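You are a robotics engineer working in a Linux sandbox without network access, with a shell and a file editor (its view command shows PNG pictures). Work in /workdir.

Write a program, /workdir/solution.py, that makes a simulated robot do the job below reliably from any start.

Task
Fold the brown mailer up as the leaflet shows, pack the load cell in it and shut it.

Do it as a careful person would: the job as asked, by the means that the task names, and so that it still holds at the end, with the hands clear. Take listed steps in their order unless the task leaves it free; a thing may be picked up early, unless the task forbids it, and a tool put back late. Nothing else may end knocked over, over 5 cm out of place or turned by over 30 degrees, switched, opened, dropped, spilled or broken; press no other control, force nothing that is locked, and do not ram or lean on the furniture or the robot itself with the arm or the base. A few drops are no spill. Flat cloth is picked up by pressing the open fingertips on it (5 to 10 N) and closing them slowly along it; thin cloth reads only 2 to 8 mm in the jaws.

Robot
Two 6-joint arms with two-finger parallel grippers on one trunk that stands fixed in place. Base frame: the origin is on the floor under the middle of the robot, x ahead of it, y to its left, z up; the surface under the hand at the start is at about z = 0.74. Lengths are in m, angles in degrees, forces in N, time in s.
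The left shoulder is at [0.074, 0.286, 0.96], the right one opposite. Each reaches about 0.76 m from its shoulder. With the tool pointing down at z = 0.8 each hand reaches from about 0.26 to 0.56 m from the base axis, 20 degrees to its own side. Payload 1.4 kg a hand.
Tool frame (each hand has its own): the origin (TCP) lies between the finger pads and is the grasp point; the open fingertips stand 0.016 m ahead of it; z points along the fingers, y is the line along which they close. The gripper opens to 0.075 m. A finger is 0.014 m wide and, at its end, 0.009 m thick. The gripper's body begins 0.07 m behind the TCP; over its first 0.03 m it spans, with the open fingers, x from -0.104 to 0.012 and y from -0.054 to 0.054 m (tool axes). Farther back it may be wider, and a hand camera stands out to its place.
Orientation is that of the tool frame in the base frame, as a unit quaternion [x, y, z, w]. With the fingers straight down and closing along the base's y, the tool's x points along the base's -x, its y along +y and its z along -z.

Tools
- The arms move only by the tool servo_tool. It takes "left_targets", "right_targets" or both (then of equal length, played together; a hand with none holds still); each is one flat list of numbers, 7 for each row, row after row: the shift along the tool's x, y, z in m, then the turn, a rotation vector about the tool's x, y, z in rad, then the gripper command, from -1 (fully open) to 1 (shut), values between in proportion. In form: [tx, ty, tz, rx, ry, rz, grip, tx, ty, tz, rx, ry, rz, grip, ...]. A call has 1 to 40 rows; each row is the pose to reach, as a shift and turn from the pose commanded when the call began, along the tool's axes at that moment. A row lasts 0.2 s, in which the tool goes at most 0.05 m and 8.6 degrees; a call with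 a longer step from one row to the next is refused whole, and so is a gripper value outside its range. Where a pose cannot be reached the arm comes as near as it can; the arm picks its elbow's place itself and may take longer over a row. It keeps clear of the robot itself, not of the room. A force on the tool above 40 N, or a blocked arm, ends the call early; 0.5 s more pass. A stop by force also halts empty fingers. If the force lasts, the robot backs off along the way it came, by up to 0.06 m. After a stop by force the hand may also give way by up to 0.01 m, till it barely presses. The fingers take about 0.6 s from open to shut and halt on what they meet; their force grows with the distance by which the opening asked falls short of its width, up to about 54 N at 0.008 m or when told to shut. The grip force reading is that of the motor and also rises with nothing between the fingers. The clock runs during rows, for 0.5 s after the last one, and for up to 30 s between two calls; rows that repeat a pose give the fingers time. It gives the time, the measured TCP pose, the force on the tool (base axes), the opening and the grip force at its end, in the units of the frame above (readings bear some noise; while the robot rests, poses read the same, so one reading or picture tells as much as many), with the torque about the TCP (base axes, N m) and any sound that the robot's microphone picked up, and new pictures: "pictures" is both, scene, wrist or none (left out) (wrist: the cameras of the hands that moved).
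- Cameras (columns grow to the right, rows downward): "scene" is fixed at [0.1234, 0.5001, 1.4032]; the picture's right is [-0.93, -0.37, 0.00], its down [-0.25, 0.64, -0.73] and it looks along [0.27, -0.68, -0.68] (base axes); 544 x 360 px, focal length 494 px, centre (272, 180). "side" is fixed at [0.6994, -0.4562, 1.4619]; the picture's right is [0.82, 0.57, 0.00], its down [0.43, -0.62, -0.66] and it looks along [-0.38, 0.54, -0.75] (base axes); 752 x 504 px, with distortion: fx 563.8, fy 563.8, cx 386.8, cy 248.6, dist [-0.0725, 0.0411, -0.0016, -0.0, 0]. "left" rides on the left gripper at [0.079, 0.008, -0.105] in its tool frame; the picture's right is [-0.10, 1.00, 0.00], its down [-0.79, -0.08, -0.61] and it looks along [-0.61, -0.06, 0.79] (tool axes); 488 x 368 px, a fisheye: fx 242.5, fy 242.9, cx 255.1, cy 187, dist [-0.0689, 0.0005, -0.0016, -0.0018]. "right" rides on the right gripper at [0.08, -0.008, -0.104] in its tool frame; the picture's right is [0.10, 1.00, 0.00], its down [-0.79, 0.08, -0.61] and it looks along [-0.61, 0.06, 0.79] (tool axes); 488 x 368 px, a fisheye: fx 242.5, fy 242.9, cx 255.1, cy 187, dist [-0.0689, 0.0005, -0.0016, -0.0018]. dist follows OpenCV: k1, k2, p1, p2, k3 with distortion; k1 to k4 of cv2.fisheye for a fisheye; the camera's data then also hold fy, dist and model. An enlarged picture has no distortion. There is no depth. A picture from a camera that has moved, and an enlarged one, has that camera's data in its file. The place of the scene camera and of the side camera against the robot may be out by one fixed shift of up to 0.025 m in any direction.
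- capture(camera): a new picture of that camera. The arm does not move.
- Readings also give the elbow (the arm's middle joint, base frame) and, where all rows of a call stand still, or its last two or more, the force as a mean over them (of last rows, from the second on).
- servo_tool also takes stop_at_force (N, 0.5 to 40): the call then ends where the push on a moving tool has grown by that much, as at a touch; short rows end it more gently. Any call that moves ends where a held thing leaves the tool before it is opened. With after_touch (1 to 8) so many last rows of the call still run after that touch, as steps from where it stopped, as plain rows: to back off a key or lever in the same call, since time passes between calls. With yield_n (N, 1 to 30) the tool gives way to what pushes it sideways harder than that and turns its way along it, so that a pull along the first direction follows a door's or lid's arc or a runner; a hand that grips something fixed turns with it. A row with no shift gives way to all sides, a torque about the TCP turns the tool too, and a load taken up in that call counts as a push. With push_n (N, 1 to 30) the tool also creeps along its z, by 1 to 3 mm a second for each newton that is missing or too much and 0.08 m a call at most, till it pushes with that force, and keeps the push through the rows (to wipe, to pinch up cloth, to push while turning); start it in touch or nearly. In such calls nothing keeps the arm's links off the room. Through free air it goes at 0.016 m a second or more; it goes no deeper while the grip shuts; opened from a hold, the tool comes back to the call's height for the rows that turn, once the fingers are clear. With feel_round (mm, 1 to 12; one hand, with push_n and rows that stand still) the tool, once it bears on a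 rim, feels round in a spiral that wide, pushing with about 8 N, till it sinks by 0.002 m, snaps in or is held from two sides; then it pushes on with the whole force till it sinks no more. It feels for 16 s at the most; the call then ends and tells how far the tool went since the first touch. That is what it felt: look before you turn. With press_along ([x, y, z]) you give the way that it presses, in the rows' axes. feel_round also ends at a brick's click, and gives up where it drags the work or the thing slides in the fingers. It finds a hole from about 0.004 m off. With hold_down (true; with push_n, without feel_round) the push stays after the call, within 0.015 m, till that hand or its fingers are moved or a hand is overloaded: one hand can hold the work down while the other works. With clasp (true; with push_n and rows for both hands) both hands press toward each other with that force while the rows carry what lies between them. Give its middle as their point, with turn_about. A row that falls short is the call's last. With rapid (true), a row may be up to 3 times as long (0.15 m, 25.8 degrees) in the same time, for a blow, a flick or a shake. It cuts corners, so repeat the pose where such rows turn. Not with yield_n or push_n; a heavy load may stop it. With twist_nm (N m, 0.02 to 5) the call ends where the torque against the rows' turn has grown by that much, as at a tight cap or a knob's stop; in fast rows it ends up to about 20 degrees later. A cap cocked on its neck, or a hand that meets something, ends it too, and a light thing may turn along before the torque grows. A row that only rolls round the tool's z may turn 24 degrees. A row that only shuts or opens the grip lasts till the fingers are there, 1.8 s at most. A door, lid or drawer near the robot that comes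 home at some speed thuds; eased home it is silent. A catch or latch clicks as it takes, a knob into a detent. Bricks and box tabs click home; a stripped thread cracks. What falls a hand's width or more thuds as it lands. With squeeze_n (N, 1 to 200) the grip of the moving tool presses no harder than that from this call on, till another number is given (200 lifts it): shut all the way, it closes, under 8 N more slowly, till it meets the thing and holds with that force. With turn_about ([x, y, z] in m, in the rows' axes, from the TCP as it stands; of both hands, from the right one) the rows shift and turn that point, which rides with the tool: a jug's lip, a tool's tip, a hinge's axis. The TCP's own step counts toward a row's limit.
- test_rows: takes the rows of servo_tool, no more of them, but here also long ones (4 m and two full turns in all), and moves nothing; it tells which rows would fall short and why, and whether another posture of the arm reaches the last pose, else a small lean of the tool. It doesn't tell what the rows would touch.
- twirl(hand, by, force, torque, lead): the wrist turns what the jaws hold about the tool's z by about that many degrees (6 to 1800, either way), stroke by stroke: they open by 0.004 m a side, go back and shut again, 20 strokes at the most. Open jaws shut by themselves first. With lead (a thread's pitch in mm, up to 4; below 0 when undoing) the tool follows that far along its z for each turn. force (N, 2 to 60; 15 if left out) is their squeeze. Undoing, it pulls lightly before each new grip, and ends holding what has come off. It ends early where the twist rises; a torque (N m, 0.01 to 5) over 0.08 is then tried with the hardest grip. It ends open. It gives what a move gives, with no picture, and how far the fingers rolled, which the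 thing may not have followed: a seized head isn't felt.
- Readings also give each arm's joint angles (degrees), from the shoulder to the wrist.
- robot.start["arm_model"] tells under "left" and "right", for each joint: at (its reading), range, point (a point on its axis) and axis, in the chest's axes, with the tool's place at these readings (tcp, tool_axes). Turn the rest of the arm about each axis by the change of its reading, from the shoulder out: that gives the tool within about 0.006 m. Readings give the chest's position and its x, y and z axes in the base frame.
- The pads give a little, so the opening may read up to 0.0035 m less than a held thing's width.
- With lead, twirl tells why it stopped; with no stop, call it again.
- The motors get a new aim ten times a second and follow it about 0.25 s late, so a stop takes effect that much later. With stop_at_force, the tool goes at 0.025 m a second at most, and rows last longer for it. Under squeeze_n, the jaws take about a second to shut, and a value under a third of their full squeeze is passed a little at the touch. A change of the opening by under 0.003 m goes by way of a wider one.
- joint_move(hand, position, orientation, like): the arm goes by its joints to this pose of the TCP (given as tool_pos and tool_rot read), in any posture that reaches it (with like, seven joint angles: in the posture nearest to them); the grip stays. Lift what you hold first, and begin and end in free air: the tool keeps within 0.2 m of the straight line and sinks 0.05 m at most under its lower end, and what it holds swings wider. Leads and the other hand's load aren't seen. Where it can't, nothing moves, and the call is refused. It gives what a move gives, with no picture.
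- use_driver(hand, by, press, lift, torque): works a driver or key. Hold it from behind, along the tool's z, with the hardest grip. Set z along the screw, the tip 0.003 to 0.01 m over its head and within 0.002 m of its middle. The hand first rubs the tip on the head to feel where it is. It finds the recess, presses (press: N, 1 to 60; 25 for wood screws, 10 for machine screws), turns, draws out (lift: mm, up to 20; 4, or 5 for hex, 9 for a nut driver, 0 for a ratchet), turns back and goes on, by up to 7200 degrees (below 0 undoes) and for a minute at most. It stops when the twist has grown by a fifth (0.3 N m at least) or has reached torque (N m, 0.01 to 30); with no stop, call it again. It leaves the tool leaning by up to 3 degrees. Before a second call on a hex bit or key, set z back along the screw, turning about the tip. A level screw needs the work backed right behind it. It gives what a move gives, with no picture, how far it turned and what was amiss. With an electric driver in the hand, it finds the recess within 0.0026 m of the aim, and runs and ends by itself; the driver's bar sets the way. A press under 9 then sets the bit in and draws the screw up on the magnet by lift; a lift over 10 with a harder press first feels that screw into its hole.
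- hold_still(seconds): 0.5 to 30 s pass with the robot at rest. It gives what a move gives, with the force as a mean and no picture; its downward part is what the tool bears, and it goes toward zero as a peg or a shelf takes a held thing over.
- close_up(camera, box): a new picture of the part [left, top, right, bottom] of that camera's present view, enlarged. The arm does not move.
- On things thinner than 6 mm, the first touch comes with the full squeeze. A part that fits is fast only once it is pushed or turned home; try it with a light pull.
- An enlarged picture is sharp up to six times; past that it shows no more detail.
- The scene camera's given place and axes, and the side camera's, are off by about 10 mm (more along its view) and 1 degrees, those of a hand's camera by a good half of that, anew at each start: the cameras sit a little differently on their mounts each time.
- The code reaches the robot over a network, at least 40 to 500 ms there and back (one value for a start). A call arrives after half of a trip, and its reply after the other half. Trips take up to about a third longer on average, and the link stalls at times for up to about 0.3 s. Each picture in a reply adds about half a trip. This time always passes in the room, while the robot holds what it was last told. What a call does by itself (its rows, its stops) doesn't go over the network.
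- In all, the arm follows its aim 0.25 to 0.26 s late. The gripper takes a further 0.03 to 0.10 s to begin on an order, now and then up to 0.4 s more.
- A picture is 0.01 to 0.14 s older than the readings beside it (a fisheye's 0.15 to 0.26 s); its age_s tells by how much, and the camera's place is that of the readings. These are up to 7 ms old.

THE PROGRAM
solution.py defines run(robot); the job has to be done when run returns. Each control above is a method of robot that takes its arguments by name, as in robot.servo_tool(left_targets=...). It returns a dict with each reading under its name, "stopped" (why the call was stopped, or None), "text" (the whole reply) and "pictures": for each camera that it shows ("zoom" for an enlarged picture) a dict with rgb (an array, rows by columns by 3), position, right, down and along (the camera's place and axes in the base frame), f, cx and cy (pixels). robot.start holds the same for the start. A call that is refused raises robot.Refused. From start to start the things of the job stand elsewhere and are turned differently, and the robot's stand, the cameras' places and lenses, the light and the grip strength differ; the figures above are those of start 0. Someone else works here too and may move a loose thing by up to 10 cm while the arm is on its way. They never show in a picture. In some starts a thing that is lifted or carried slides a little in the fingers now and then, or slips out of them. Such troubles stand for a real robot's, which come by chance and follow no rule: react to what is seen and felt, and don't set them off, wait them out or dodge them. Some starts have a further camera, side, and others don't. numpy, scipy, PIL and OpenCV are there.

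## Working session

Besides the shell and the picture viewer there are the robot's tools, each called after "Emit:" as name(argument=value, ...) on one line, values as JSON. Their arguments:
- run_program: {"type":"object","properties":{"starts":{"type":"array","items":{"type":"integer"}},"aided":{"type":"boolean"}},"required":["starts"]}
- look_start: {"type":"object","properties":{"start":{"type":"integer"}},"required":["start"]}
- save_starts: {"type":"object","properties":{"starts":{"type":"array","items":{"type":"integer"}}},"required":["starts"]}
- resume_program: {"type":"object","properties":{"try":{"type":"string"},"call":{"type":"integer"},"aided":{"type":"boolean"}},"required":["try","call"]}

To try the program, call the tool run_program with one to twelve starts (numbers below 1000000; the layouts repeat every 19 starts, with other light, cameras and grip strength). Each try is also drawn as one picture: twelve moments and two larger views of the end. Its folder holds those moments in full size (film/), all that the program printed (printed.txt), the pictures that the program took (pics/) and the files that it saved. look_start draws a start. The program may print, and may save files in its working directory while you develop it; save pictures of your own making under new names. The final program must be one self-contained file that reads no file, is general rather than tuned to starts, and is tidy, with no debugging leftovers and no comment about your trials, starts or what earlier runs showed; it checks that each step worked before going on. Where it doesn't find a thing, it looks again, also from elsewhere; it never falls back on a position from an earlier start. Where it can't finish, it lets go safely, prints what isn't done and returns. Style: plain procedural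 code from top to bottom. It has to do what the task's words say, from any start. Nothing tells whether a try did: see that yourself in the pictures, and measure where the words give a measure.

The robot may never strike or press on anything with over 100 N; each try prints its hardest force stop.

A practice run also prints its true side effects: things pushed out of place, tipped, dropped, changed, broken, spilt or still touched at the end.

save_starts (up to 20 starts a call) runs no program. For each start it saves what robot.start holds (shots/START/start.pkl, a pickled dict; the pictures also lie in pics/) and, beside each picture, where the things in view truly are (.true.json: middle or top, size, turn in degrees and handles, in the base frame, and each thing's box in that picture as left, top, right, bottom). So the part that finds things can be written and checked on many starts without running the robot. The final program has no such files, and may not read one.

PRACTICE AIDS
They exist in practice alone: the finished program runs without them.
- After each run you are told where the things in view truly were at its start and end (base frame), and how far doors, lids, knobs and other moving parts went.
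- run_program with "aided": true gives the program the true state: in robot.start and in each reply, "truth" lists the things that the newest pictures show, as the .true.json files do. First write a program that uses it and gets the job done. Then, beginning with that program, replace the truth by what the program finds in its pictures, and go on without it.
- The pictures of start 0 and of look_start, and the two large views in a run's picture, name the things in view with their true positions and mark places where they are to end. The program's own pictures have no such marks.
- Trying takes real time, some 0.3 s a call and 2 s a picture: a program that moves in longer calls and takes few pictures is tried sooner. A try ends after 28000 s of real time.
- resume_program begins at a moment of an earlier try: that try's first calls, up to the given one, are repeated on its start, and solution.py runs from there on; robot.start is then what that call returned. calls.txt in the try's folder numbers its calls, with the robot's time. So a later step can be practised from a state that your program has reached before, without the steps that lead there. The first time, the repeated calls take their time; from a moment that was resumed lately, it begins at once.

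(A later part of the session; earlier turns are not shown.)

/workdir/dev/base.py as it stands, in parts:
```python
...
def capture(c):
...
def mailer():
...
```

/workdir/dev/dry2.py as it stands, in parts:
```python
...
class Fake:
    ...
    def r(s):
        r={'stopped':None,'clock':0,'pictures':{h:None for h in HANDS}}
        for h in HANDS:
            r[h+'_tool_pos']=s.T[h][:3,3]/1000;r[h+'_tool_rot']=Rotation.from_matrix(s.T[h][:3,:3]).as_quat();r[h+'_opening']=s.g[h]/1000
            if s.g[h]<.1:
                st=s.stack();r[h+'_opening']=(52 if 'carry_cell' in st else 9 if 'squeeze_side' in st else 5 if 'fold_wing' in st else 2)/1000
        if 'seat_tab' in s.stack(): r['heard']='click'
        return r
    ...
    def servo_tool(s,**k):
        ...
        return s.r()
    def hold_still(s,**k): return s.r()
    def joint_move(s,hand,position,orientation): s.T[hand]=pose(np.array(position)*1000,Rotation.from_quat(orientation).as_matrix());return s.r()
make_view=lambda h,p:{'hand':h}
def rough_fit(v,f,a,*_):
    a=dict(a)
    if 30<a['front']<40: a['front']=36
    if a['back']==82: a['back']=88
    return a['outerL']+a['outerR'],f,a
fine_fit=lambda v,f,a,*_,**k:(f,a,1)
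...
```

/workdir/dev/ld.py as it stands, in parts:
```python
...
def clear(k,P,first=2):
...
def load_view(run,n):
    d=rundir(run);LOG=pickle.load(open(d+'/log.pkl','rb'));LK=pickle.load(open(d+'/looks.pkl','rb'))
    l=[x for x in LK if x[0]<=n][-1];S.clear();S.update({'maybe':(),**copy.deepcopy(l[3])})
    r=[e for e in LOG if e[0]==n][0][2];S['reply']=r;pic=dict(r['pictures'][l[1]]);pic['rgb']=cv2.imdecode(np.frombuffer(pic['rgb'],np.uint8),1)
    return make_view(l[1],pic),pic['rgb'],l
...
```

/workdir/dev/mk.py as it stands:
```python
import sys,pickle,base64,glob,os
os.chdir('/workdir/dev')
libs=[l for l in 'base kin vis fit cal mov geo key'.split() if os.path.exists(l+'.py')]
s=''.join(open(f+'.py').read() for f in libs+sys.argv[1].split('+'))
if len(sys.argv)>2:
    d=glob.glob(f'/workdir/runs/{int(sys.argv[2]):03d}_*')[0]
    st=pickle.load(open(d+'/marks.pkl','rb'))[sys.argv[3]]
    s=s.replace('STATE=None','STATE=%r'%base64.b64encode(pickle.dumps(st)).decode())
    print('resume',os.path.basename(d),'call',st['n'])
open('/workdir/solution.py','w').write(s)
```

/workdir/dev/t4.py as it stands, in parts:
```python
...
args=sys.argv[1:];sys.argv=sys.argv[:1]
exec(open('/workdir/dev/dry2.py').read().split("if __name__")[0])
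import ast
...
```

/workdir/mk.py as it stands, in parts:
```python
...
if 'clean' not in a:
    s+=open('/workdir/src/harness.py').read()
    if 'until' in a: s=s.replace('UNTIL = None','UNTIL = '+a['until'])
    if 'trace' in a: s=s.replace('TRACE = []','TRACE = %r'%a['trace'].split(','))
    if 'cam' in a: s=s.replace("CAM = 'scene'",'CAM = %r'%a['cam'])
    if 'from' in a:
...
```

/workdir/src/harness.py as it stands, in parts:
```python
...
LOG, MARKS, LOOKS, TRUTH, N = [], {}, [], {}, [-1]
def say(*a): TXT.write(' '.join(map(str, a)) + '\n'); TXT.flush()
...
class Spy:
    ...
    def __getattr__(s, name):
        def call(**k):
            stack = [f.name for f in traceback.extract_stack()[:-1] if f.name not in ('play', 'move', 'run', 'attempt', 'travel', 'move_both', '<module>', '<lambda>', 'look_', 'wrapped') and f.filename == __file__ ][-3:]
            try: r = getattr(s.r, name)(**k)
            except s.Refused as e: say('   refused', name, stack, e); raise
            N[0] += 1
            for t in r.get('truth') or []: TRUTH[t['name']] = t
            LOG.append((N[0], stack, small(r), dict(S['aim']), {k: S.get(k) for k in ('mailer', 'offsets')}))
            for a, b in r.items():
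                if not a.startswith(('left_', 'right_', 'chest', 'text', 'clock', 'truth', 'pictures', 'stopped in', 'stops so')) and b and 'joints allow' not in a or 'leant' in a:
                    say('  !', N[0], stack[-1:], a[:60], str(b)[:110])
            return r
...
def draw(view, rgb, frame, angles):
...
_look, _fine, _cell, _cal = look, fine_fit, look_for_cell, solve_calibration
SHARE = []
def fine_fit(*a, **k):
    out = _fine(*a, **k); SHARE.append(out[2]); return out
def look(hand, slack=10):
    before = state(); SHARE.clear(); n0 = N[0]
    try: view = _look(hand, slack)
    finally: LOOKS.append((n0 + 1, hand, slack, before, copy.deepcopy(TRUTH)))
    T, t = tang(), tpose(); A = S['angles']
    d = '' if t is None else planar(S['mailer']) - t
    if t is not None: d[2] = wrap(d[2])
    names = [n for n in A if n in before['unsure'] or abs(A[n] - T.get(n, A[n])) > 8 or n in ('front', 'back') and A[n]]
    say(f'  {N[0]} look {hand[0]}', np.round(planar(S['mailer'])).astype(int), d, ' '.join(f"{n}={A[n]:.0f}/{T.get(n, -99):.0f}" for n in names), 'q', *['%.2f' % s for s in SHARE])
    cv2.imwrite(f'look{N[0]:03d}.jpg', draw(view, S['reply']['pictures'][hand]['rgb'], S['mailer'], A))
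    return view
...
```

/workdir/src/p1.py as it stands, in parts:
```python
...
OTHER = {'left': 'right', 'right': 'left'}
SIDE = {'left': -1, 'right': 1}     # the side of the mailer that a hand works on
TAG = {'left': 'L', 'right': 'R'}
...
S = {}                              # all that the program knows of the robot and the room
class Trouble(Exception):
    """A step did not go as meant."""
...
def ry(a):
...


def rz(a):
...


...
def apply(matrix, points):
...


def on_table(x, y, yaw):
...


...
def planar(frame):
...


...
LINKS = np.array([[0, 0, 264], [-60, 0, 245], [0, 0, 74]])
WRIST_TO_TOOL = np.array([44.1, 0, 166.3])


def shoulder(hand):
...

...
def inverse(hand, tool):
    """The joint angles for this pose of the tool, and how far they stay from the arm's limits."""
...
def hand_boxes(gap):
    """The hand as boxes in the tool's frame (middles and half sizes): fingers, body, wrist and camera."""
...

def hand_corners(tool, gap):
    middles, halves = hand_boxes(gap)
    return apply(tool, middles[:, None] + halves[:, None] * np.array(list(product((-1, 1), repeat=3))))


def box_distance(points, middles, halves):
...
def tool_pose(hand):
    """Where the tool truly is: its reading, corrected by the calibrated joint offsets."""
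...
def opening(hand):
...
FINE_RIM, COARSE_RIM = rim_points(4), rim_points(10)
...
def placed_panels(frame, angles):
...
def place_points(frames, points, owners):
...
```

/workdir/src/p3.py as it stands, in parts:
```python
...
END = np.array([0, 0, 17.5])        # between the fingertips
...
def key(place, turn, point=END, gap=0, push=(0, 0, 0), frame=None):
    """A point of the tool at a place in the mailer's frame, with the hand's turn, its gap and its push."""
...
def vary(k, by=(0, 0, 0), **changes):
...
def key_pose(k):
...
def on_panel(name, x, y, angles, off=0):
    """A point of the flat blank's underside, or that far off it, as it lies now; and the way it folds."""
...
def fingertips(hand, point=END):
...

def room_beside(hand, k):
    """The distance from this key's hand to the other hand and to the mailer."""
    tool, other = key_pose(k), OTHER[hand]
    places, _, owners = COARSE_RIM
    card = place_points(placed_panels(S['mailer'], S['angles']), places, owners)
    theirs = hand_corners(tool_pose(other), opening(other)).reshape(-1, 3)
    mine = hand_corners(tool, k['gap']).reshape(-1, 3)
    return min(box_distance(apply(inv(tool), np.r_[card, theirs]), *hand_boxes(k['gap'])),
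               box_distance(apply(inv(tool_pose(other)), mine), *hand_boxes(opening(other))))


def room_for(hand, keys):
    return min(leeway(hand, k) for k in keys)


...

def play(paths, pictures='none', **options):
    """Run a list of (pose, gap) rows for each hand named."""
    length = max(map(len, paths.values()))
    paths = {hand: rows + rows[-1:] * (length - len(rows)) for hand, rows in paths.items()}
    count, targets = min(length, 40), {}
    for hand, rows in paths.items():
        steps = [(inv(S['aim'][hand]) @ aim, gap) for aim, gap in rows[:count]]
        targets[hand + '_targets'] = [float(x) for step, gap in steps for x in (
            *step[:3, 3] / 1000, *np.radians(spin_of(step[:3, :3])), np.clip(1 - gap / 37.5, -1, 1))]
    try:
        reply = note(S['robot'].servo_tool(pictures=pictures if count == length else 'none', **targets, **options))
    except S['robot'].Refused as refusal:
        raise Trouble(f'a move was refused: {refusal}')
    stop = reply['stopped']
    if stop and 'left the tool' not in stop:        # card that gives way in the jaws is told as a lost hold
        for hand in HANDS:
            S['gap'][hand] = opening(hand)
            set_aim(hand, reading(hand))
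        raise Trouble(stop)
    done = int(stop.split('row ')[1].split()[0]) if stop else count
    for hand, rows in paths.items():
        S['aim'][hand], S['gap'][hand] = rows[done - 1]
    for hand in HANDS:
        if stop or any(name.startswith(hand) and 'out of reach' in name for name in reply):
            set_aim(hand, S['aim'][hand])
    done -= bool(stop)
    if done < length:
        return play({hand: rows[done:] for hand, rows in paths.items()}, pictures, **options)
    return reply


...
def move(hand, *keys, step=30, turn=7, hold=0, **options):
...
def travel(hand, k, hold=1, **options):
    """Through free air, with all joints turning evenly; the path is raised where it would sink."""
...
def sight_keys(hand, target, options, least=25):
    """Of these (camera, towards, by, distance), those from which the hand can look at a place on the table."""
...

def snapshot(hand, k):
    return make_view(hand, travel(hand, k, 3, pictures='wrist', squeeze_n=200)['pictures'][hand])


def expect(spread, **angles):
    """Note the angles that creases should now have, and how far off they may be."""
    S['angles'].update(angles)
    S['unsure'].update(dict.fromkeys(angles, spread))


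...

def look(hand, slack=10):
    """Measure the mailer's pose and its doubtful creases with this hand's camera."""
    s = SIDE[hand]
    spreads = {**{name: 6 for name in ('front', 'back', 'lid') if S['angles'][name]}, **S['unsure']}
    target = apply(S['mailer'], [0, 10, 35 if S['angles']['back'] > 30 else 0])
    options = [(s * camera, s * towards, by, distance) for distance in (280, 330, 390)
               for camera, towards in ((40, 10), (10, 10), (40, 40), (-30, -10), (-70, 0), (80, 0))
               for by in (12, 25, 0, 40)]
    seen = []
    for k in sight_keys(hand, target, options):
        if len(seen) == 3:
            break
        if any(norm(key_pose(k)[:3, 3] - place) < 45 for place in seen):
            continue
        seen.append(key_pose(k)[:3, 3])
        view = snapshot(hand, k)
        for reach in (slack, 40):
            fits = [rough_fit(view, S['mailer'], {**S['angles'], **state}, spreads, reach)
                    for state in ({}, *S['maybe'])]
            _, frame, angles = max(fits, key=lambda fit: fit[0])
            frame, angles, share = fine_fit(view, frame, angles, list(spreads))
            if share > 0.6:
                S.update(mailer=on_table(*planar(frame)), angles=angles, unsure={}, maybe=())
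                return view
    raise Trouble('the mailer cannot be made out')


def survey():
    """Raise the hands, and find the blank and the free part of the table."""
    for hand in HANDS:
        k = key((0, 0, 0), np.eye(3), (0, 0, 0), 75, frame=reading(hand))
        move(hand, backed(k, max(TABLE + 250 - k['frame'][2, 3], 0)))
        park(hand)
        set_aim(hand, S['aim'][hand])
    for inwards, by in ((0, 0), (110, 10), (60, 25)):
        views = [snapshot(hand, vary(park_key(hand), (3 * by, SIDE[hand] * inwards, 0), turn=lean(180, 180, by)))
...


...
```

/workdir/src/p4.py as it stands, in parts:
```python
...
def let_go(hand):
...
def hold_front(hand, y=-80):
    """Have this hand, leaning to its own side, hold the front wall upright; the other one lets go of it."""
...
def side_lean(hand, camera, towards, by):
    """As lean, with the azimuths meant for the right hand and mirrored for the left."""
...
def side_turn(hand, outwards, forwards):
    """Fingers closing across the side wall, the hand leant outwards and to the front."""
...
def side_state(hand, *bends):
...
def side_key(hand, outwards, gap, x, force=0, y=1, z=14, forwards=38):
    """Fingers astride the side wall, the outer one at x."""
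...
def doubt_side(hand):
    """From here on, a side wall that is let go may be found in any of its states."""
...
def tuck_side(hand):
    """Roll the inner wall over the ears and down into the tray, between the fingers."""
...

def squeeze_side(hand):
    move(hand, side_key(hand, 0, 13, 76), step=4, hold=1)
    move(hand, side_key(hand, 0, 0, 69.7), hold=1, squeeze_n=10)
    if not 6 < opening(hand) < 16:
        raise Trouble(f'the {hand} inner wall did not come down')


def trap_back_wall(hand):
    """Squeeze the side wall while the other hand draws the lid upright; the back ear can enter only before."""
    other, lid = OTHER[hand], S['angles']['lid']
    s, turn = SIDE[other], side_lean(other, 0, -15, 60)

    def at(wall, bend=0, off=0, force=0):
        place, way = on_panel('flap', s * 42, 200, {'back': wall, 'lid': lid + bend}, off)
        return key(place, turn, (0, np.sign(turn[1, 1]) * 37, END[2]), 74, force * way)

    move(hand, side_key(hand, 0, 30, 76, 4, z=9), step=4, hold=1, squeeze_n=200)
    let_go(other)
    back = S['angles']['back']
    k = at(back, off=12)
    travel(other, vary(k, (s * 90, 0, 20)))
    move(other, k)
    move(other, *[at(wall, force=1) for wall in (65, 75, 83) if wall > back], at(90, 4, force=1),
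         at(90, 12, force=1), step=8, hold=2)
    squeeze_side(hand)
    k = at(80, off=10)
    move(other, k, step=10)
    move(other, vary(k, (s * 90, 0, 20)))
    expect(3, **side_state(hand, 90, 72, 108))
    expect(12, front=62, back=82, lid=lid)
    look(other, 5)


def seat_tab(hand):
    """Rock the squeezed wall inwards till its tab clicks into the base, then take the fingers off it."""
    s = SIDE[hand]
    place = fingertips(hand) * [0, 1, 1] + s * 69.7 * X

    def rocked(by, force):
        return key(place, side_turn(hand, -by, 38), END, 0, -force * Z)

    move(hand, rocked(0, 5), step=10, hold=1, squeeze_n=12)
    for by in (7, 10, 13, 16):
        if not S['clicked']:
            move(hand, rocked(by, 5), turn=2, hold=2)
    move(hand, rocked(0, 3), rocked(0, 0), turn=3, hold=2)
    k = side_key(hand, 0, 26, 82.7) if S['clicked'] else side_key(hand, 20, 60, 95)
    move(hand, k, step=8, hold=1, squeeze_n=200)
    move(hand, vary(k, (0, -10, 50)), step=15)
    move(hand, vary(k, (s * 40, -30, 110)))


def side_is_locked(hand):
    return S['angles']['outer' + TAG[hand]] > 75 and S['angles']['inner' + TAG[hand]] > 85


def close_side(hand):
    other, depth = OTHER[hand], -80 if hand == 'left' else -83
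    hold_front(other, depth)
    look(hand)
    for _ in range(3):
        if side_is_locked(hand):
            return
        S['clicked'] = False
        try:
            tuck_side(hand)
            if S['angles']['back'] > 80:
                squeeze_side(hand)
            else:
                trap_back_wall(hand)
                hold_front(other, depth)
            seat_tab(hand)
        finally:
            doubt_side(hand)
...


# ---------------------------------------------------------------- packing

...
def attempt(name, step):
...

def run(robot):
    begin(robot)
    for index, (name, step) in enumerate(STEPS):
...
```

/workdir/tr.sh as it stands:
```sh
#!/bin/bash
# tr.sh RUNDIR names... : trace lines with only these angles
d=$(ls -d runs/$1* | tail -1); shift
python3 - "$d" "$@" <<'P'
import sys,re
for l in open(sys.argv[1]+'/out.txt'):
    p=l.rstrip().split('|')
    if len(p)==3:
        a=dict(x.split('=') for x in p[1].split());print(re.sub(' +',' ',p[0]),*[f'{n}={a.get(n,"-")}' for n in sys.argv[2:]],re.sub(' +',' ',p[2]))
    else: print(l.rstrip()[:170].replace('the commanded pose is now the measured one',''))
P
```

View /workdir/pics/a.png

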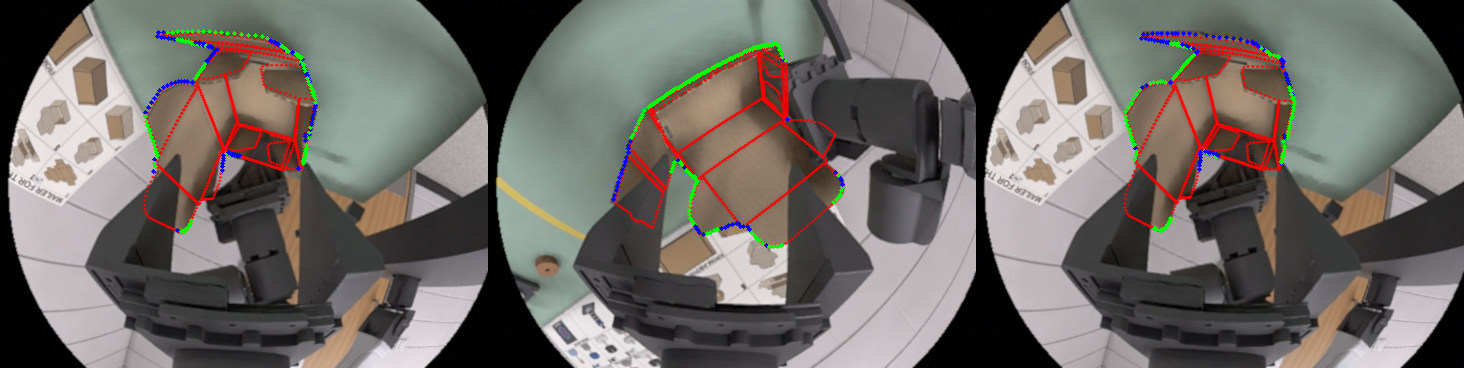

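```bash
cd /workdir && python3 - <<'E'
p=open('src/p1.py').read()
p=p.replace('''def hand_corners(tool, gap):''','''def arm_points(hand, tool):
    """Middles of balls that make up the forearm and the wrist."""
    q = inverse(hand, tool)[0]
    turn = rz(SIDE[hand] * q[0])
    joints = [shoulder(hand) + turn @ [20, 0, 0]]
    for angle, link in zip(q[1:4], LINKS):
        turn = turn @ ry(angle)
        joints.append(joints[-1] + turn @ link)
    return np.array([*np.linspace(joints[1], joints[2], 7), joints[3] + turn @ [-65, 0, 0],
                     joints[3] + turn @ [-50, 0, -45]])


def hand_corners(tool, gap):''')
p=p.replace("WRIST_TO_TOOL = np.array([44.1, 0, 166.3])\n","WRIST_TO_TOOL = np.array([44.1, 0, 166.3])\nARM_RADIUS = 42\n")
open('src/p1.py','w').write(p)
p=open('src/p3.py').read()
a=p.index('def room_beside');b=p.index('def room_for')
p=p[:a]+'''def between_arms(hand, tool, gap):
    """The distance from this arm, with its tool at this pose, to the other arm."""
    other = OTHER[hand]
    arms = [(tool, gap, arm_points(hand, tool)), (tool_pose(other), opening(other), arm_points(other, tool_pose(other)))]
    distances = [norm(arms[0][2][:, None] - arms[1][2], axis=2).min() - 2 * ARM_RADIUS]
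    for (mine, my_gap, _), (theirs, their_gap, balls) in (arms, arms[::-1]):
        corners = hand_corners(theirs, their_gap).reshape(-1, 3)
        distances += [box_distance(apply(inv(mine), corners), *hand_boxes(my_gap)),
                      box_distance(apply(inv(mine), balls), *hand_boxes(my_gap)) - ARM_RADIUS]
    return min(distances)


def room_beside(hand, k):
    """The distance from this key's arm to the other arm, and from its hand to the mailer."""
    tool, (places, _, owners) = key_pose(k), COARSE_RIM
    card = place_points(placed_panels(inv(tool) @ S['mailer'], S['angles']), places, owners)
    return min(box_distance(card, *hand_boxes(k['gap'])), between_arms(hand, tool, k['gap']))


'''+p[b:]
a=p.index('def snapshot');b=p.index('def expect')
p=p[:a]+'''def snapshot(hand, k):
    travel(hand, k, 2, squeeze_n=200)
    return make_view(hand, S['robot'].capture(camera=hand)['pictures'][hand])


'''+p[b:]
a=p.index('def look(hand');b=p.index('def survey')
p=p[:a]+'''def fit_mailer(view, slack):
    """The share of the silhouette that agrees, the pose and the crease angles that suit this view best."""
    loose = ('front', 'back', 'lid', 'flap', 'outerL', 'outerR', 'wingL', 'wingR')
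    spreads = {**{name: 5 for name in loose if S['angles'][name]}, **S['unsure']}
    fits = [rough_fit(view, S['mailer'], {**S['angles'], **state}, spreads, slack) for state in ({}, *S['maybe'])]
    _, frame, angles = max(fits, key=lambda fit: fit[0])
    frame, angles, share = fine_fit(view, frame, angles, list(spreads))
    return share, on_table(*planar(frame)), angles


def look(hand, slack=10):
    """Measure the mailer's pose and its doubtful creases with this hand's camera; in doubt, from elsewhere too."""
    s, seen, fits = SIDE[hand], [], []
    target = apply(S['mailer'], [0, 10, 35 if S['angles']['back'] > 30 else 0])
    options = [(s * camera, s * towards, by, distance) for distance in (280, 330, 390)
               for camera, towards in ((40, 10), (10, 10), (40, 40), (-30, -10), (-70, 0), (80, 0))
               for by in (12, 25, 0, 40)]
    for k in sight_keys(hand, target, options):
        if all(norm(key_pose(k)[:3, 3] - place) > 45 for place in seen):
            seen.append(key_pose(k)[:3, 3])
            view = snapshot(hand, k)
            fits.append((*fit_mailer(view, slack), view))
            if fits[-1][0] < 0.6:
                fits.append((*fit_mailer(view, 40), view))
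            if fits[-1][0] > 0.86 - 0.06 * len(seen) or len(seen) == 3:
                break
    share, frame, angles, view = max(fits, key=lambda fit: fit[0], default=(0, None, None, None))
    if share < 0.6:
        raise Trouble('the mailer cannot be made out')
    S.update(mailer=frame, angles=angles, unsure={}, maybe=())
    return view


'''+p[b:]
p=p.replace("def play(paths, pictures='none', **options):","def play(paths, **options):")
p=p.replace("servo_tool(pictures=pictures if count == length else 'none', **targets, **options))","servo_tool(pictures='none', **targets, **options))")
p=p.replace("for hand, rows in paths.items()}, pictures, **options)","for hand, rows in paths.items()}, **options)")
open('src/p3.py','w').write(p)

p=open('src/p4.py').read()
a=p.index('def squeeze_side');b=p.index('def seat_tab')
p=p[:a]+'''def squeeze_side(hand):
    move(hand, side_key(hand, 0, 13, 76), step=4, hold=1)
    move(hand, side_key(hand, 0, 0, 69.7), hold=1, squeeze_n=10)
    if not 6 < opening(hand) < 16:
        raise Trouble(f'the {hand} inner wall did not come down')


def trap_back_wall(hand):
    """Draw the lid forward with the other hand, so that the back ear slips home as the side wall is squeezed."""
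    other, back, lid = OTHER[hand], S['angles']['back'], S['angles']['lid']
    s, turn = SIDE[other], side_lean(other, 0, -15, 60)

    def at(wall, bend=0, off=0, force=0):
        place, way = on_panel('flap', s * 42, 200, {'back': wall, 'lid': lid + bend}, off)
        return key(place, turn, (0, np.sign(turn[1, 1]) * 37, END[2]), 74, force * way)

    move(hand, side_key(hand, 0, 22, 76, 4, z=9), step=4, hold=1, squeeze_n=200)
    let_go(other)
    k = at(back, off=12)
    travel(other, vary(k, (s * 90, 0, 20)))
    move(other, k)
    move(other, at(back), at(74, force=1), at(74, 17, force=1), step=8, hold=1)
    for gap in (18.5, 15):
        move(hand, side_key(hand, 0, gap, 76, 4, z=9), hold=2)
    move(other, at(90, 14, force=1), step=6, hold=1)
    squeeze_side(hand)
    k = at(80, off=10)
    move(other, k, step=10)
    move(other, vary(k, (s * 90, 0, 20)))
    expect(3, **side_state(hand, 90, 72, 108))
    expect(12, front=62, back=84, lid=lid + 4)


'''+p[b:]
p=p.replace('''            if S['angles']['back'] > 80:
                squeeze_side(hand)
            else:
                trap_back_wall(hand)
                hold_front(other, depth)
''','''            if S['angles']['back'] > 80:
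                squeeze_side(hand)
            for _ in range(3):
                if S['angles']['back'] <= 80:
                    trap_back_wall(hand)
                    hold_front(other, depth)
''')
open('src/p4.py','w').write(p)
p=open('src/harness.py').read()
p=p.replace("draw(view, S['reply']['pictures'][hand]['rgb'], S['mailer'], A))","draw(view, view['rgb'], S['mailer'], A))")
p=p.replace("SHARE = []\n","SHARE = []\n_mv = make_view\ndef make_view(hand, picture): return {**_mv(hand, picture), 'rgb': picture['rgb']}\n")
p=p.replace("if n in before['unsure'] or abs(A[n] - T.get(n, A[n])) > 8 or","if n in before['unsure'] or abs(A[n] - T.get(n, A[n])) > 14 or")
p=p.replace("""            for t in r.get('truth') or []: TRUTH[t['name']] = t
            LOG""","""            if r.get('truth'): TRUTH.clear()
            for t in r.get('truth') or []: TRUTH[t['name']] = t
            LOG""")
open('src/harness.py','w').write(p)
p=open('dev/dry2.py').read()
p=p.replace("    def hold_still(s,**k)","    def capture(s,**k): return s.r()\n    def hold_still(s,**k)").replace("a['back']==82","a['back']==84")
open('dev/dry2.py','w').write(p)
p=open('dev/ld.py').read()
p=p.replace("r=[e for e in LOG if e[0]==n][0][2];S['reply']=r;","r=[e for e in LOG if e[0]==n][0][2];S['reply']=[e[2] for e in LOG if e[0]<=n and 'left_tool_pos' in e[2]][-1];")
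open('dev/ld.py','w').write(p)
E
python3 dev/dry2.py 10; python3 mk.py from=67.10:9 trace=trap_back_wall,seat_tab
```

```text
10 [415. 110. -89.] 299 calls 2108 rows 32s cell wedgel lev lev gripl0/64 gripr0/62 gripl0/94 cell
     hands=-7(r:hold_front/grip_wall/travel:[214]) card=-10(r:pack_cell/carry_cell:[61]) l:fold_flap:720~6
resume 067_start10 call 170
```

Emit:
resume_program(try="067_start10", call=170, aided=true)

```text
start 10: the program ran to its end; ended at 875 s after 305 calls; force stops 0; side effects: none; picture: runs/071_start10/film.png
truly, at the start (base frame, m): brown mailer middle [0.4, 0.043, 0.741], turned -73.0 degrees; load cell middle [0.547, -0.141, 0.758], turned 27.0 degrees; brown mailer inside top [0.404, 0.044, 0.743], turned -73.0 degrees; brown mailer left front ear middle [0.31, 0.108, 0.741], turned to -0.0 degrees (shut 90.0, open 0.0); red cable nut middle [0.435, -0.377, 0.897], turned -90.0 degrees; brown mailer left outer wall middle [0.371, 0.137, 0.741], turned to -0.0 degrees (shut 90.0, open 0.0); cable bushing middle [0.435, -0.377, 0.881], turned -90.0 degrees; brown mailer left wall top middle [0.363, 0.163, 0.741], turned to -0.0 degrees (shut 90.0, open 0.0); brown mailer front wall middle [0.335, 0.023, 0.741], turned to 0.0 degrees (shut 90.0, open 0.0); blue head plate middle [0.435, -0.377, 0.869], turned -90.0 degrees; brown mailer left inner wall middle [0.355, 0.189, 0.741], turned to -0.0 degrees (shut 90.0, open 0.0); rubber middle [0.435, -0.377, 0.855], turned -90.0 degrees; neck disc middle [0.435, -0.377, 0.842], turned -90.0 degrees; brown mailer left back ear middle [0.438, 0.148, 0.741], turned to 0.0 degrees (shut 90.0, open 0.0); rubber middle [0.435, -0.377, 0.83], turned -90.0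 degrees; brown mailer back wall middle [0.466, 0.064, 0.741], turned to -0.0 degrees (shut 90.0, open 0.0)
truly, at the end (base frame, m): brown mailer middle [0.265, 0.2, 0.741], turned -103.0 degrees; load cell middle [0.594, -0.133, 0.758], turned 27.0 degrees; brown mailer inside top [0.269, 0.199, 0.743], turned -103.0 degrees; brown mailer tuck flap middle [0.329, 0.186, 0.893], turned to -0.4 degrees (shut 90.0, open 0.0); brown mailer left lid wing middle [0.342, 0.264, 0.831], turned to -0.7 degrees (shut 90.0, open 0.0); blue head plate middle [0.435, -0.377, 0.869], turned -90.0 degrees; brown mailer left inner wall middle [0.284, 0.284, 0.796], turned to 81.8 degrees (shut 90.0, open 0.0); rubber middle [0.435, -0.377, 0.855], turned -90.0 degrees; brown mailer lid middle [0.325, 0.187, 0.831], turned to 14.7 degrees (shut 90.0, open 0.0); neck disc middle [0.435, -0.377, 0.842], turned -90.0 degrees; brown mailer left wall top middle [0.288, 0.304, 0.782], turned to 21.7 degrees (shut 90.0, open 0.0); rubber middle [0.435, -0.377, 0.83], turned -90.0 degrees; brown mailer left front ear middle [0.242, 0.281, 0.77], turned to 78.2 degrees (shut 90.0, open 0.0); neck disc middle [0.435, -0.377, 0.817], turned -90.0 degrees; brown mailer left back ear middle [0.313, 0.264, 0.769], turned to 80.4 degrees (shut 90.0, open 0.0); brown mailer left outer wall middle [0.284, 0.287, 0.76], turned to 49.3 degrees (shut 90.0, open 0.0)
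truly, parts that move: brown mailer left front ear turns from 90 (shut) to 0 (open) degrees: -0 at the start, -0 to 117.8 on the way, 78.2 at the end; brown mailer left outer wall turns from 90 (shut) to 0 (open) degrees: -0 at the start, -0 to 90.5 on the way, 49.3 at the end; brown mailer left wall top turns from 90 (shut) to 0 (open) degrees: -0 at the start, -5.8 to 97.5 on the way, 21.7 at the end; brown mailer front wall turns from 90 (shut) to 0 (open) degrees: 0 at the start, 0 to 92.6 on the way, 59.6 at the end; brown mailer left inner wall turns from 90 (shut) to 0 (open) degrees: -0 at the start, -0 to 139.6 on the way, 81.8 at the end; brown mailer left back ear turns from 90 (shut) to 0 (open) degrees: 0 at the start, 0 to 90.1 on the way, 80.4 at the end; brown mailer back wall turns from 90 (shut) to 0 (open) degrees: -0 at the start, -0 to 91.7 on the way, 72.1 at the end; brown mailer right front ear turns from 90 (shut) to 0 (open) degrees: 83.6 at the start, 80.7 to 86.9 on the way, 80.7 at the end
```

```bash
cd /workdir && ./tr.sh 071 front back lid topL innerL topR | tail -n +4 | head -90
```

```text
  ! 191 ['trap_back_wall'] stopped stopped in row 7 (left hand): the held thing left the tool; 
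 195 trap_back_wall:1482 l[-64 0 9] g21.9  front=88 back=62 lid=- topL=81 innerL=84 topR=-  [416 125 742] -86.0 0
 197 trap_back_wall:1483 r[ 30 -43 40] g2.1  front=88 back=62 lid=- topL=81 innerL=84 topR=-  [416 125 742] -86.0 0
 199 trap_back_wall:1483 r[ 30 -43 40] g22.3  front=78 back=62 lid=- topL=82 innerL=84 topR=-  [416 126 741] -86.0 0
 201 trap_back_wall:1483 r[ 82 -46 170] g22.3  front=78 back=62 lid=- topL=82 innerL=84 topR=-  [416 126 741] -85.0 0
 204 trap_back_wall:1486 r[ 39 95 124] g74.4  front=78 back=62 lid=- topL=82 innerL=84 topR=-  [415 127 741] -85.0 0
 206 trap_back_wall:1487 r[ 41 31 145] g74.3  front=78 back=75 lid=10 topL=81 innerL=85 topR=-  [414 127 743] -85.0 2
 208 trap_back_wall:1489 l[-67 -6 5] g17.5  front=62 back=81 lid=2 topL=74 innerL=96 topR=-  [411 126 741] -87.0 0
 210 trap_back_wall:1489 l[-67 -6 5] g15.1  front=61 back=82 lid=2 topL=71 innerL=102 topR=-  [411 123 741] -87.0 0
 212 trap_back_wall:1490 r[ 40 -8 143] g74.3  front=61 back=92 lid=5 topL=71 innerL=102 topR=-  [410 123 742] -87.0 0
  ! 213 ['squeeze_side'] stopped stopped in row 3 (left hand): the held thing left the tool; 
  ! 216 ['squeeze_side'] stopped stopped in row 3 (left hand): the held thing left the tool; 
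 220 trap_back_wall:1491 l[-70 -7 7] g13.8  front=61 back=92 lid=4 topL=71 innerL=105 topR=-  [407 125 743] -88.0 1
 222 trap_back_wall:1491 l[-71 -7 8] g9.0  front=61 back=92 lid=4 topL=69 innerL=111 topR=-  [408 124 743] -88.0 1
 224 trap_back_wall:1493 r[ 37 52 144] g74.4  front=61 back=92 lid=- topL=69 innerL=111 topR=-  [408 124 743] -88.0 1
 226 trap_back_wall:1494 r[127 54 161] g74.4  front=61 back=92 lid=- topL=69 innerL=111 topR=-  [409 124 744] -88.0 1
  228 look r [416 117 -89] [ 7.4 -6.6 -1. ] front=62/61 back=89/92 lid=5/1 outerL=89/90 topL=74/69 innerL=110/111 q 0.87
 235 seat_tab:1507 l[-70 -7 5] g9.1  front=87 back=77 lid=- topL=70 innerL=110 topR=-  [407 127 742] -86.0 0
 237 seat_tab:1510 l[-70 -9 6] g11.4  front=86 back=77 lid=- topL=71 innerL=109 topR=-  [406 126 742] -85.0 0
 239 seat_tab:1510 l[-71 -10 6] g14.0  front=86 back=77 lid=- topL=72 innerL=108 topR=-  [406 126 742] -85.0 0
 241 seat_tab:1510 l[-72 -10 7] g16.9  front=86 back=77 lid=- topL=72 innerL=108 topR=-  [406 126 742] -85.0 0
 243 seat_tab:1510 l[-73 -11 8] g19.4  front=86 back=77 lid=- topL=72 innerL=109 topR=-  [406 126 742] -85.0 0
 245 seat_tab:1511 l[-70 -4 5] g9.1  front=88 back=77 lid=- topL=72 innerL=108 topR=-  [404 127 742] -86.0 0
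 247 seat_tab:1513 l[-67 -7 20] g59.7  front=88 back=76 lid=- topL=70 innerL=105 topR=-  [404 127 742] -86.0 0
 249 seat_tab:1514 l[-69 -17 70] g59.7  front=88 back=76 lid=- topL=70 innerL=105 topR=-  [404 126 742] -86.0 0
 251 seat_tab:1515 l[-109 -36 129] g59.7  front=88 back=72 lid=- topL=52 innerL=65 topR=-  [404 126 742] -86.0 0
  253 look l [413 116 -88] [ 8.9 -9.9 -1.8] front=89/89 back=74/72 outerL=52/51 topL=50/-99 innerL=63/65 q 0.95
 260 trap_back_wall:1482 l[-66 -1 7] g23.5  front=89 back=70 lid=- topL=55 innerL=109 topR=-  [405 126 741] -86.0 0
 262 trap_back_wall:1483 r[ 30 -44 36] g2.5  front=89 back=70 lid=- topL=55 innerL=110 topR=-  [404 126 742] -86.0 0
 264 trap_back_wall:1483 r[ 30 -44 37] g22.6  front=82 back=69 lid=- topL=56 innerL=109 topR=-  [401 128 741] -86.0 0
 266 trap_back_wall:1483 r[ 81 -43 170] g22.6  front=82 back=69 lid=- topL=56 innerL=108 topR=-  [402 128 741] -85.0 0
 269 trap_back_wall:1486 r[ 39 67 139] g74.1  front=82 back=70 lid=- topL=56 innerL=108 topR=-  [402 128 741] -85.0 0
 271 trap_back_wall:1487 r[ 38 22 144] g74.1  front=62 back=82 lid=5 topL=56 innerL=109 topR=-  [401 128 741] -86.0 0
 273 trap_back_wall:1489 l[-68 -5 5] g18.2  front=61 back=83 lid=3 topL=58 innerL=112 topR=-  [400 126 741] -87.0 0
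 275 trap_back_wall:1489 l[-70 -5 5] g14.5  front=61 back=83 lid=2 topL=62 innerL=117 topR=-  [399 123 741] -88.0 0
 277 trap_back_wall:1490 r[ 39 -13 143] g74.6  front=60 back=90 lid=5 topL=63 innerL=117 topR=-  [394 122 742] -92.0 0
 279 trap_back_wall:1491 l[-71 -6 8] g12.9  front=60 back=90 lid=4 topL=62 innerL=116 topR=-  [392 126 743] -92.0 1
 281 trap_back_wall:1491 l[-71 -8 8] g9.4  front=60 back=90 lid=5 topL=64 innerL=116 topR=-  [394 125 743] -90.0 1
 283 trap_back_wall:1493 r[ 37 48 145] g74.3  front=60 back=90 lid=- topL=64 innerL=116 topR=-  [396 125 744] -89.0 0
 285 trap_back_wall:1494 r[126 48 162] g74.3  front=60 back=90 lid=- topL=64 innerL=116 topR=-  [396 125 744] -89.0 0
  287 look r [404 122 -90] [ 7.8 -2.5 -0.7] front=61/60 back=84/90 lid=9/1 outerL=89/90 topL=74/64 innerL=110/116 q 0.80
 294 seat_tab:1507 l[-68 -5 5] g9.4  front=88 back=84 lid=- topL=64 innerL=115 topR=-  [393 128 742] -87.0 0
 296 seat_tab:1510 l[-66 -6 5] g10.5  front=88 back=84 lid=- topL=65 innerL=115 topR=-  [394 127 741] -86.0 0
 298 seat_tab:1510 l[-66 -7 5] g12.7  front=88 back=84 lid=- topL=65 innerL=114 topR=-  [394 126 742] -86.0 0
 300 seat_tab:1510 l[-68 -7 6] g16.1  front=88 back=84 lid=- topL=66 innerL=114 topR=-  [394 126 742] -86.0 0
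 302 seat_tab:1510 l[-69 -8 7] g18.7  front=88 back=84 lid=- topL=65 innerL=115 topR=-  [394 126 741] -86.0 0
 304 seat_tab:1511 l[-68 -2 5] g8.7  front=88 back=74 lid=- topL=65 innerL=115 topR=-  [393 129 742] -88.0 0
 306 seat_tab:1513 l[-63 -4 23] g59.7  front=88 back=73 lid=- topL=45 innerL=88 topR=-  [392 129 742] -87.0 0
 308 seat_tab:1514 l[-67 -18 69] g59.4  front=88 back=71 lid=- topL=33 innerL=68 topR=-  [391 129 742] -87.0 0
 310 seat_tab:1515 l[-109 -37 131] g59.4  front=89 back=71 lid=- topL=33 innerL=68 topR=-  [391 129 742] -87.0 0
  312 look l [400 119 -89] [ 7.9 -9.9 -2.1] front=90/89 back=72/71 outerL=52/51 topL=45/-99 innerL=60/68 q 0.94
 319 trap_back_wall:1482 l[-65 0 8] g22.0  front=89 back=69 lid=- topL=56 innerL=110 topR=-  [393 127 741] -88.0 0
 321 trap_back_wall:1483 r[ 28 -42 35] g2.1  front=89 back=69 lid=- topL=56 innerL=110 topR=-  [393 127 742] -87.0 0
 323 trap_back_wall:1483 r[ 29 -42 36] g22.3  front=83 back=69 lid=- topL=56 innerL=108 topR=-  [391 129 741] -88.0 0
 325 trap_back_wall:1483 r[ 80 -43 171] g22.3  front=83 back=69 lid=- topL=56 innerL=108 topR=-  [390 130 741] -87.0 0
 328 trap_back_wall:1486 r[ 40 68 138] g74.1  front=82 back=69 lid=- topL=57 innerL=108 topR=-  [388 131 741] -87.0 0
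 330 trap_back_wall:1487 r[ 36 18 143] g74.1  front=62 back=84 lid=4 topL=56 innerL=108 topR=-  [387 131 741] -88.0 0
 332 trap_back_wall:1489 l[-68 -6 4] g18.4  front=61 back=85 lid=3 topL=58 innerL=110 topR=-  [387 130 741] -88.0 0
 334 trap_back_wall:1489 l[-69 -5 5] g14.7  front=61 back=85 lid=2 topL=61 innerL=113 topR=-  [387 128 741] -89.0 0
 336 trap_back_wall:1490 r[ 39 -14 142] g74.1  front=61 back=90 lid=5 topL=61 innerL=113 topR=-  [382 126 741] -93.0 0
 338 trap_back_wall:1491 l[-71 -7 8] g13.1  front=60 back=91 lid=4 topL=62 innerL=115 topR=-  [381 128 743] -93.0 1
 340 trap_back_wall:1491 l[-71 -7 8] g9.2  front=60 back=91 lid=5 topL=63 innerL=117 topR=-  [383 127 743] -91.0 1
 342 trap_back_wall:1493 r[ 38 45 147] g74.1  front=60 back=91 lid=- topL=63 innerL=116 topR=-  [385 128 744] -90.0 1
 344 trap_back_wall:1494 r[127 47 163] g74.1  front=60 back=90 lid=- topL=63 innerL=116 topR=-  [385 128 744] -90.0 1
  346 look r [393 124 -91] [ 8.3 -3.6 -1.1] front=60/60 back=87/90 lid=5/1 outerL=90/90 topL=74/63 innerL=110/116 q 0.82
 353 seat_tab:1507 l[-68 -8 5] g9.0  front=87 back=88 lid=- topL=63 innerL=117 topR=-  [382 131 742] -88.0 1
 355 seat_tab:1510 l[-66 -9 6] g9.3  front=87 back=88 lid=- topL=64 innerL=116 topR=-  [382 129 742] -87.0 0
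 357 seat_tab:1510 l[-65 -8 6] g11.7  front=87 back=88 lid=- topL=65 innerL=115 topR=-  [384 127 742] -87.0 0
 359 seat_tab:1510 l[-66 -8 7] g15.0  front=87 back=88 lid=- topL=65 innerL=114 topR=-  [384 127 742] -87.0 0
 361 seat_tab:1510 l[-67 -9 7] g17.8  front=87 back=88 lid=- topL=65 innerL=115 topR=-  [384 127 742] -87.0 0
 363 seat_tab:1511 l[-67 -5 6] g10.0  front=88 back=74 lid=- topL=65 innerL=114 topR=-  [380 130 742] -89.0 0
 365 seat_tab:1513 l[-65 -5 23] g60.1  front=89 back=73 lid=- topL=46 innerL=88 topR=-  [380 130 742] -89.0 0
 367 seat_tab:1514 l[-68 -18 70] g60.1  front=89 back=71 lid=- topL=33 innerL=68 topR=-  [380 130 742] -89.0 0
 369 seat_tab:1515 l[-108 -36 129] g60.1  front=89 back=71 lid=- topL=33 innerL=68 topR=-  [380 130 742] -89.0 0
  371 look l [389 121 -90] [ 8.8 -9.1 -1.4] front=88/89 back=73/71 outerL=53/51 topL=48/-99 innerL=63/68 q 0.90
>> 371 Trying to roll the left side wall over: the left inner wall did not lock.
  381 look r [399 120 -86] [ 8.  -7.9 -1.3] front=61/60 back=70/70 q 0.96
  388 look l [398 122 -86] [ 7.9 -9.4 -1.9] front=89/89 back=69/69 q 0.91
 395 trap_back_wall:1482 l[-52 -1 20] g41.4  front=92 back=68 lid=- topL=-5 innerL=127 topR=-  [395 126 743] -86.0 2
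 397 trap_back_wall:1483 r[ 35 -40 37] g2.2  front=92 back=68 lid=- topL=-5 innerL=128 topR=-  [395 126 743] -86.0 2
 399 trap_back_wall:1483 r[ 34 -41 38] g21.9  front=92 back=68 lid=- topL=-6 innerL=130 topR=-  [396 127 742] -85.0 1
 401 trap_back_wall:1483 r[ 85 -45 170] g21.9  front=92 back=68 lid=- topL=-6 innerL=132 topR=-  [396 127 742] -85.0 1
 404 trap_back_wall:1486 r[ 39 71 137] g73.9  front=86 back=68 lid=- topL=11 innerL=140 topR=-  [397 129 752] -85.0 9
 406 trap_back_wall:1487 r[ 41 19 141] g74.0  front=86 back=68 lid=18 topL=12 innerL=139 topR=-  [396 128 751] -86.0 10
 408 trap_back_wall:1489 l[-61 -3 9] g25.0  front=86 back=68 lid=18 topL=13 innerL=139 topR=-  [396 128 751] -86.0 10
 410 trap_back_wall:1489 l[-61 -3 9] g25.0  front=86 back=68 lid=18 topL=13 innerL=139 topR=-  [395 128 752] -86.0 10
 412 trap_back_wall:1490 r[ 41 -14 142] g74.0  front=86 back=68 lid=37 topL=14 innerL=139 topR=-  [395 128 751] -87.0 10
 414 trap_back_wall:1491 l[-68 -6 9] g25.1  front=86 back=68 lid=35 topL=14 innerL=139 topR=-  [391 136 750] -86.0 9
 416 trap_back_wall:1491 l[-71 -8 8] g25.5  front=86 back=68 lid=34 topL=15 innerL=138 topR=-  [389 138 748] -86.0 9
>> 416 Trying to roll the left side wall over: the left inner wall did not come down.
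```

```bash
cd /workdir && python3 - <<'E'
p=open('src/p4.py').read()
a=p.index('def squeeze_side');b=p.index('# ---------------------------------------------------------------- packing')
p=p[:a]+'''def seat_tab(hand):
    """Squeeze the inner wall against the outer one, and rock them inwards till the tab clicks into the base."""
    s = SIDE[hand]
    move(hand, side_key(hand, 0, 13, 76, z=16), step=4, hold=1)
    move(hand, side_key(hand, 0, 0, 69.7, z=16), hold=1, squeeze_n=10)
    if not 6 < opening(hand) < 16:
        raise Trouble(f'the {hand} inner wall did not come down')
    place = fingertips(hand) * [0, 1, 1] + s * 69.7 * X

    def rocked(by, force):
        return key(place, side_turn(hand, -by, 38), END, 0, -force * Z)

    for by, force in ((0, 5), (7, 5), (10, 5), (13, 5), (16, 5), (0, 8), (8, 8), (12, 8), (16, 8)):
        if not S['clicked']:
            move(hand, rocked(by, force), step=10, turn=2, hold=2, squeeze_n=12)
    move(hand, rocked(0, 3), turn=3, hold=2)


def seat_with_lid_drawn(hand):
    """Seat the tab while the other hand draws the lid forward: the back ear cannot enter a locked wall."""
    other, back, lid = OTHER[hand], S['angles']['back'], S['angles']['lid']
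    s, turn = SIDE[other], side_lean(other, 0, -15, 60)

    def at(wall, bend=0, off=0, force=0):
        place, way = on_panel('flap', s * 42, 200, {'back': wall, 'lid': lid + bend}, off)
        return key(place, turn, (0, np.sign(turn[1, 1]) * 37, END[2]), 74, force * way)

    move(hand, side_key(hand, 0, 22, 76, z=16), step=4, hold=1, squeeze_n=200)
    let_go(other)
    k = at(back, off=12)
    travel(other, vary(k, (s * 90, 0, 20)))
    move(other, k)
    move(other, at(back), at(74, force=1), at(74, 12, force=1), step=8, hold=1)
    for gap in (18.5, 15):
        move(hand, side_key(hand, 0, gap, 76, z=16), hold=2)
    move(other, at(90, 12, force=1), step=6, hold=1)
    seat_tab(hand)
    k = at(80, off=10)
    move(other, k, step=10)
    move(other, vary(k, (s * 90, 0, 20)))
    expect(3, **side_state(hand, 90, 80, 100))
    expect(12, front=62, back=84, lid=lid + 2)


def leave_side(hand):
    k = side_key(hand, 0, 26, 82.7) if S['clicked'] else side_key(hand, 20, 60, 95)
    move(hand, k, step=8, hold=1, squeeze_n=200)
    move(hand, vary(k, (0, -10, 50)), step=15)
    move(hand, vary(k, (SIDE[hand] * 40, -30, 110)))


def side_is_locked(hand):
    return S['angles']['outer' + TAG[hand]] > 75 and S['angles']['inner' + TAG[hand]] > 85


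def close_side(hand):
    other, depth = OTHER[hand], -80 if hand == 'left' else -83
    hold_front(other, depth)
    look(hand)
    for _ in range(3):
        if side_is_locked(hand):
            return
        S['clicked'] = False
        try:
            tuck_side(hand)
            if S['angles']['back'] > 80:
                seat_tab(hand)
            else:
                seat_with_lid_drawn(hand)
                hold_front(other, depth)
            leave_side(hand)
        finally:
            doubt_side(hand)
        expect(8, back=S['angles']['back'])
        look(hand, 5)
    if not side_is_locked(hand):
        raise Trouble(f'the {hand} inner wall did not lock')


'''+p[b:]
open('src/p4.py','w').write(p)
p=open('dev/dry2.py').read()
p=p.replace("9 if 'squeeze_side' in st","9 if 'seat_tab' in st")
open('dev/dry2.py','w').write(p)
p=open('src/harness.py').read()
p=p.replace("def run(robot):\n    global print","TRIES = 3\ndef attempt(name, step, _a=attempt):\n    if TRIES > 1: return _a(name, step)\n    try: step(); return True\n    except Trouble as e: say('>>', N[0], e)\ndef run(robot):\n    global print")
open('src/harness.py','w').write(p)
p=open('mk.py').read()
p=p.replace("    if 'cam' in a:","    if 'once' in a: s=s.replace('TRIES = 3','TRIES = 1')\n    if 'cam' in a:")
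open('mk.py','w').write(p)
E
python3 mk.py from=67.10:9 trace=seat_with_lid_drawn,seat_tab once
```

```text
resume 067_start10 call 170
```

Emit:
resume_program(try="067_start10", call=170, aided=true)

```text
start 10: the program ran to its end; ended at 633 s after 117 calls; force stops 0; side effects: none; picture: runs/072_start10/film.png
truly, at the start (base frame, m): brown mailer middle [0.4, 0.043, 0.741], turned -73.0 degrees; load cell middle [0.547, -0.141, 0.758], turned 27.0 degrees; brown mailer inside top [0.404, 0.044, 0.743], turned -73.0 degrees; brown mailer left front ear middle [0.31, 0.108, 0.741], turned to -0.0 degrees (shut 90.0, open 0.0); red cable nut middle [0.435, -0.377, 0.897], turned -90.0 degrees; brown mailer left outer wall middle [0.371, 0.137, 0.741], turned to -0.0 degrees (shut 90.0, open 0.0); cable bushing middle [0.435, -0.377, 0.881], turned -90.0 degrees; brown mailer left wall top middle [0.363, 0.163, 0.741], turned to -0.0 degrees (shut 90.0, open 0.0); brown mailer front wall middle [0.335, 0.023, 0.741], turned to 0.0 degrees (shut 90.0, open 0.0); blue head plate middle [0.435, -0.377, 0.869], turned -90.0 degrees; brown mailer left inner wall middle [0.355, 0.189, 0.741], turned to -0.0 degrees (shut 90.0, open 0.0); rubber middle [0.435, -0.377, 0.855], turned -90.0 degrees; neck disc middle [0.435, -0.377, 0.842], turned -90.0 degrees; brown mailer left back ear middle [0.438, 0.148, 0.741], turned to 0.0 degrees (shut 90.0, open 0.0); rubber middle [0.435, -0.377, 0.83], turned -90.0 degrees; brown mailer back wall middle [0.466, 0.064, 0.741], turned to -0.0 degrees (shut 90.0, open 0.0)
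truly, at the end (base frame, m): brown mailer middle [0.413, 0.125, 0.741], turned -86.0 degrees; load cell middle [0.588, -0.208, 0.758], turned 29.0 degrees; brown mailer inside top [0.417, 0.125, 0.743], turned -86.0 degrees; cracked rubber middle [0.465, -0.237, 0.748], turned -90.0 degrees; brown mailer right lid wing middle [0.469, 0.049, 0.833], turned to -1.3 degrees (shut 90.0, open 0.0); brown mailer right back ear middle [0.445, 0.056, 0.765], turned to 89.3 degrees (shut 90.0, open 0.0); brown mailer right outer wall middle [0.418, 0.051, 0.766], turned to 89.5 degrees (shut 90.0, open 0.0); brown mailer right wall top middle [0.418, 0.054, 0.791], turned to 79.5 degrees (shut 90.0, open 0.0); brown mailer right inner wall middle [0.418, 0.058, 0.768], turned to 99.5 degrees (shut 90.0, open 0.0); leaflet middle [0.747, 0.084, 0.873], turned -95.0 degrees; brown mailer left lid wing middle [0.459, 0.207, 0.833], turned to -1.3 degrees (shut 90.0, open 0.0); brown mailer right front ear middle [0.392, 0.053, 0.765], turned to 89.3 degrees (shut 90.0, open 0.0); brown mailer left wall top middle [0.409, 0.195, 0.791], turned to 79.2 degrees (shut 90.0, open 0.0); leaflet middle [0.744, -0.377, 0.873], turned -90.0 degrees; brown mailer tuck flap middle [0.468, 0.128, 0.896], turned to 1.4 degrees (shut 90.0, open 0.0); rubber middle [0.435, -0.377, 0.78], turned -90.0 degrees
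truly, parts that move: brown mailer left front ear turns from 90 (shut) to 0 (open) degrees: -0 at the start, -0 to 90.1 on the way, 89.3 at the end; brown mailer left outer wall turns from 90 (shut) to 0 (open) degrees: -0 at the start, -0 to 90.5 on the way, 89.5 at the end; brown mailer left wall top turns from 90 (shut) to 0 (open) degrees: -0 at the start, -0 to 97.4 on the way, 79.2 at the end; brown mailer front wall turns from 90 (shut) to 0 (open) degrees: 0 at the start, 0 to 91.6 on the way, 89.1 at the end; brown mailer left inner wall turns from 90 (shut) to 0 (open) degrees: -0 at the start, -0 to 110.5 on the way, 99.8 at the end; brown mailer left back ear turns from 90 (shut) to 0 (open) degrees: 0 at the start, 0 to 90 on the way, 89.3 at the end; brown mailer back wall turns from 90 (shut) to 0 (open) degrees: -0 at the start, -0 to 91.6 on the way, 86.7 at the end; brown mailer right front ear turns from 90 (shut) to 0 (open) degrees: 83.6 at the start, 80.9 to 90 on the way, 89.3 at the end
```

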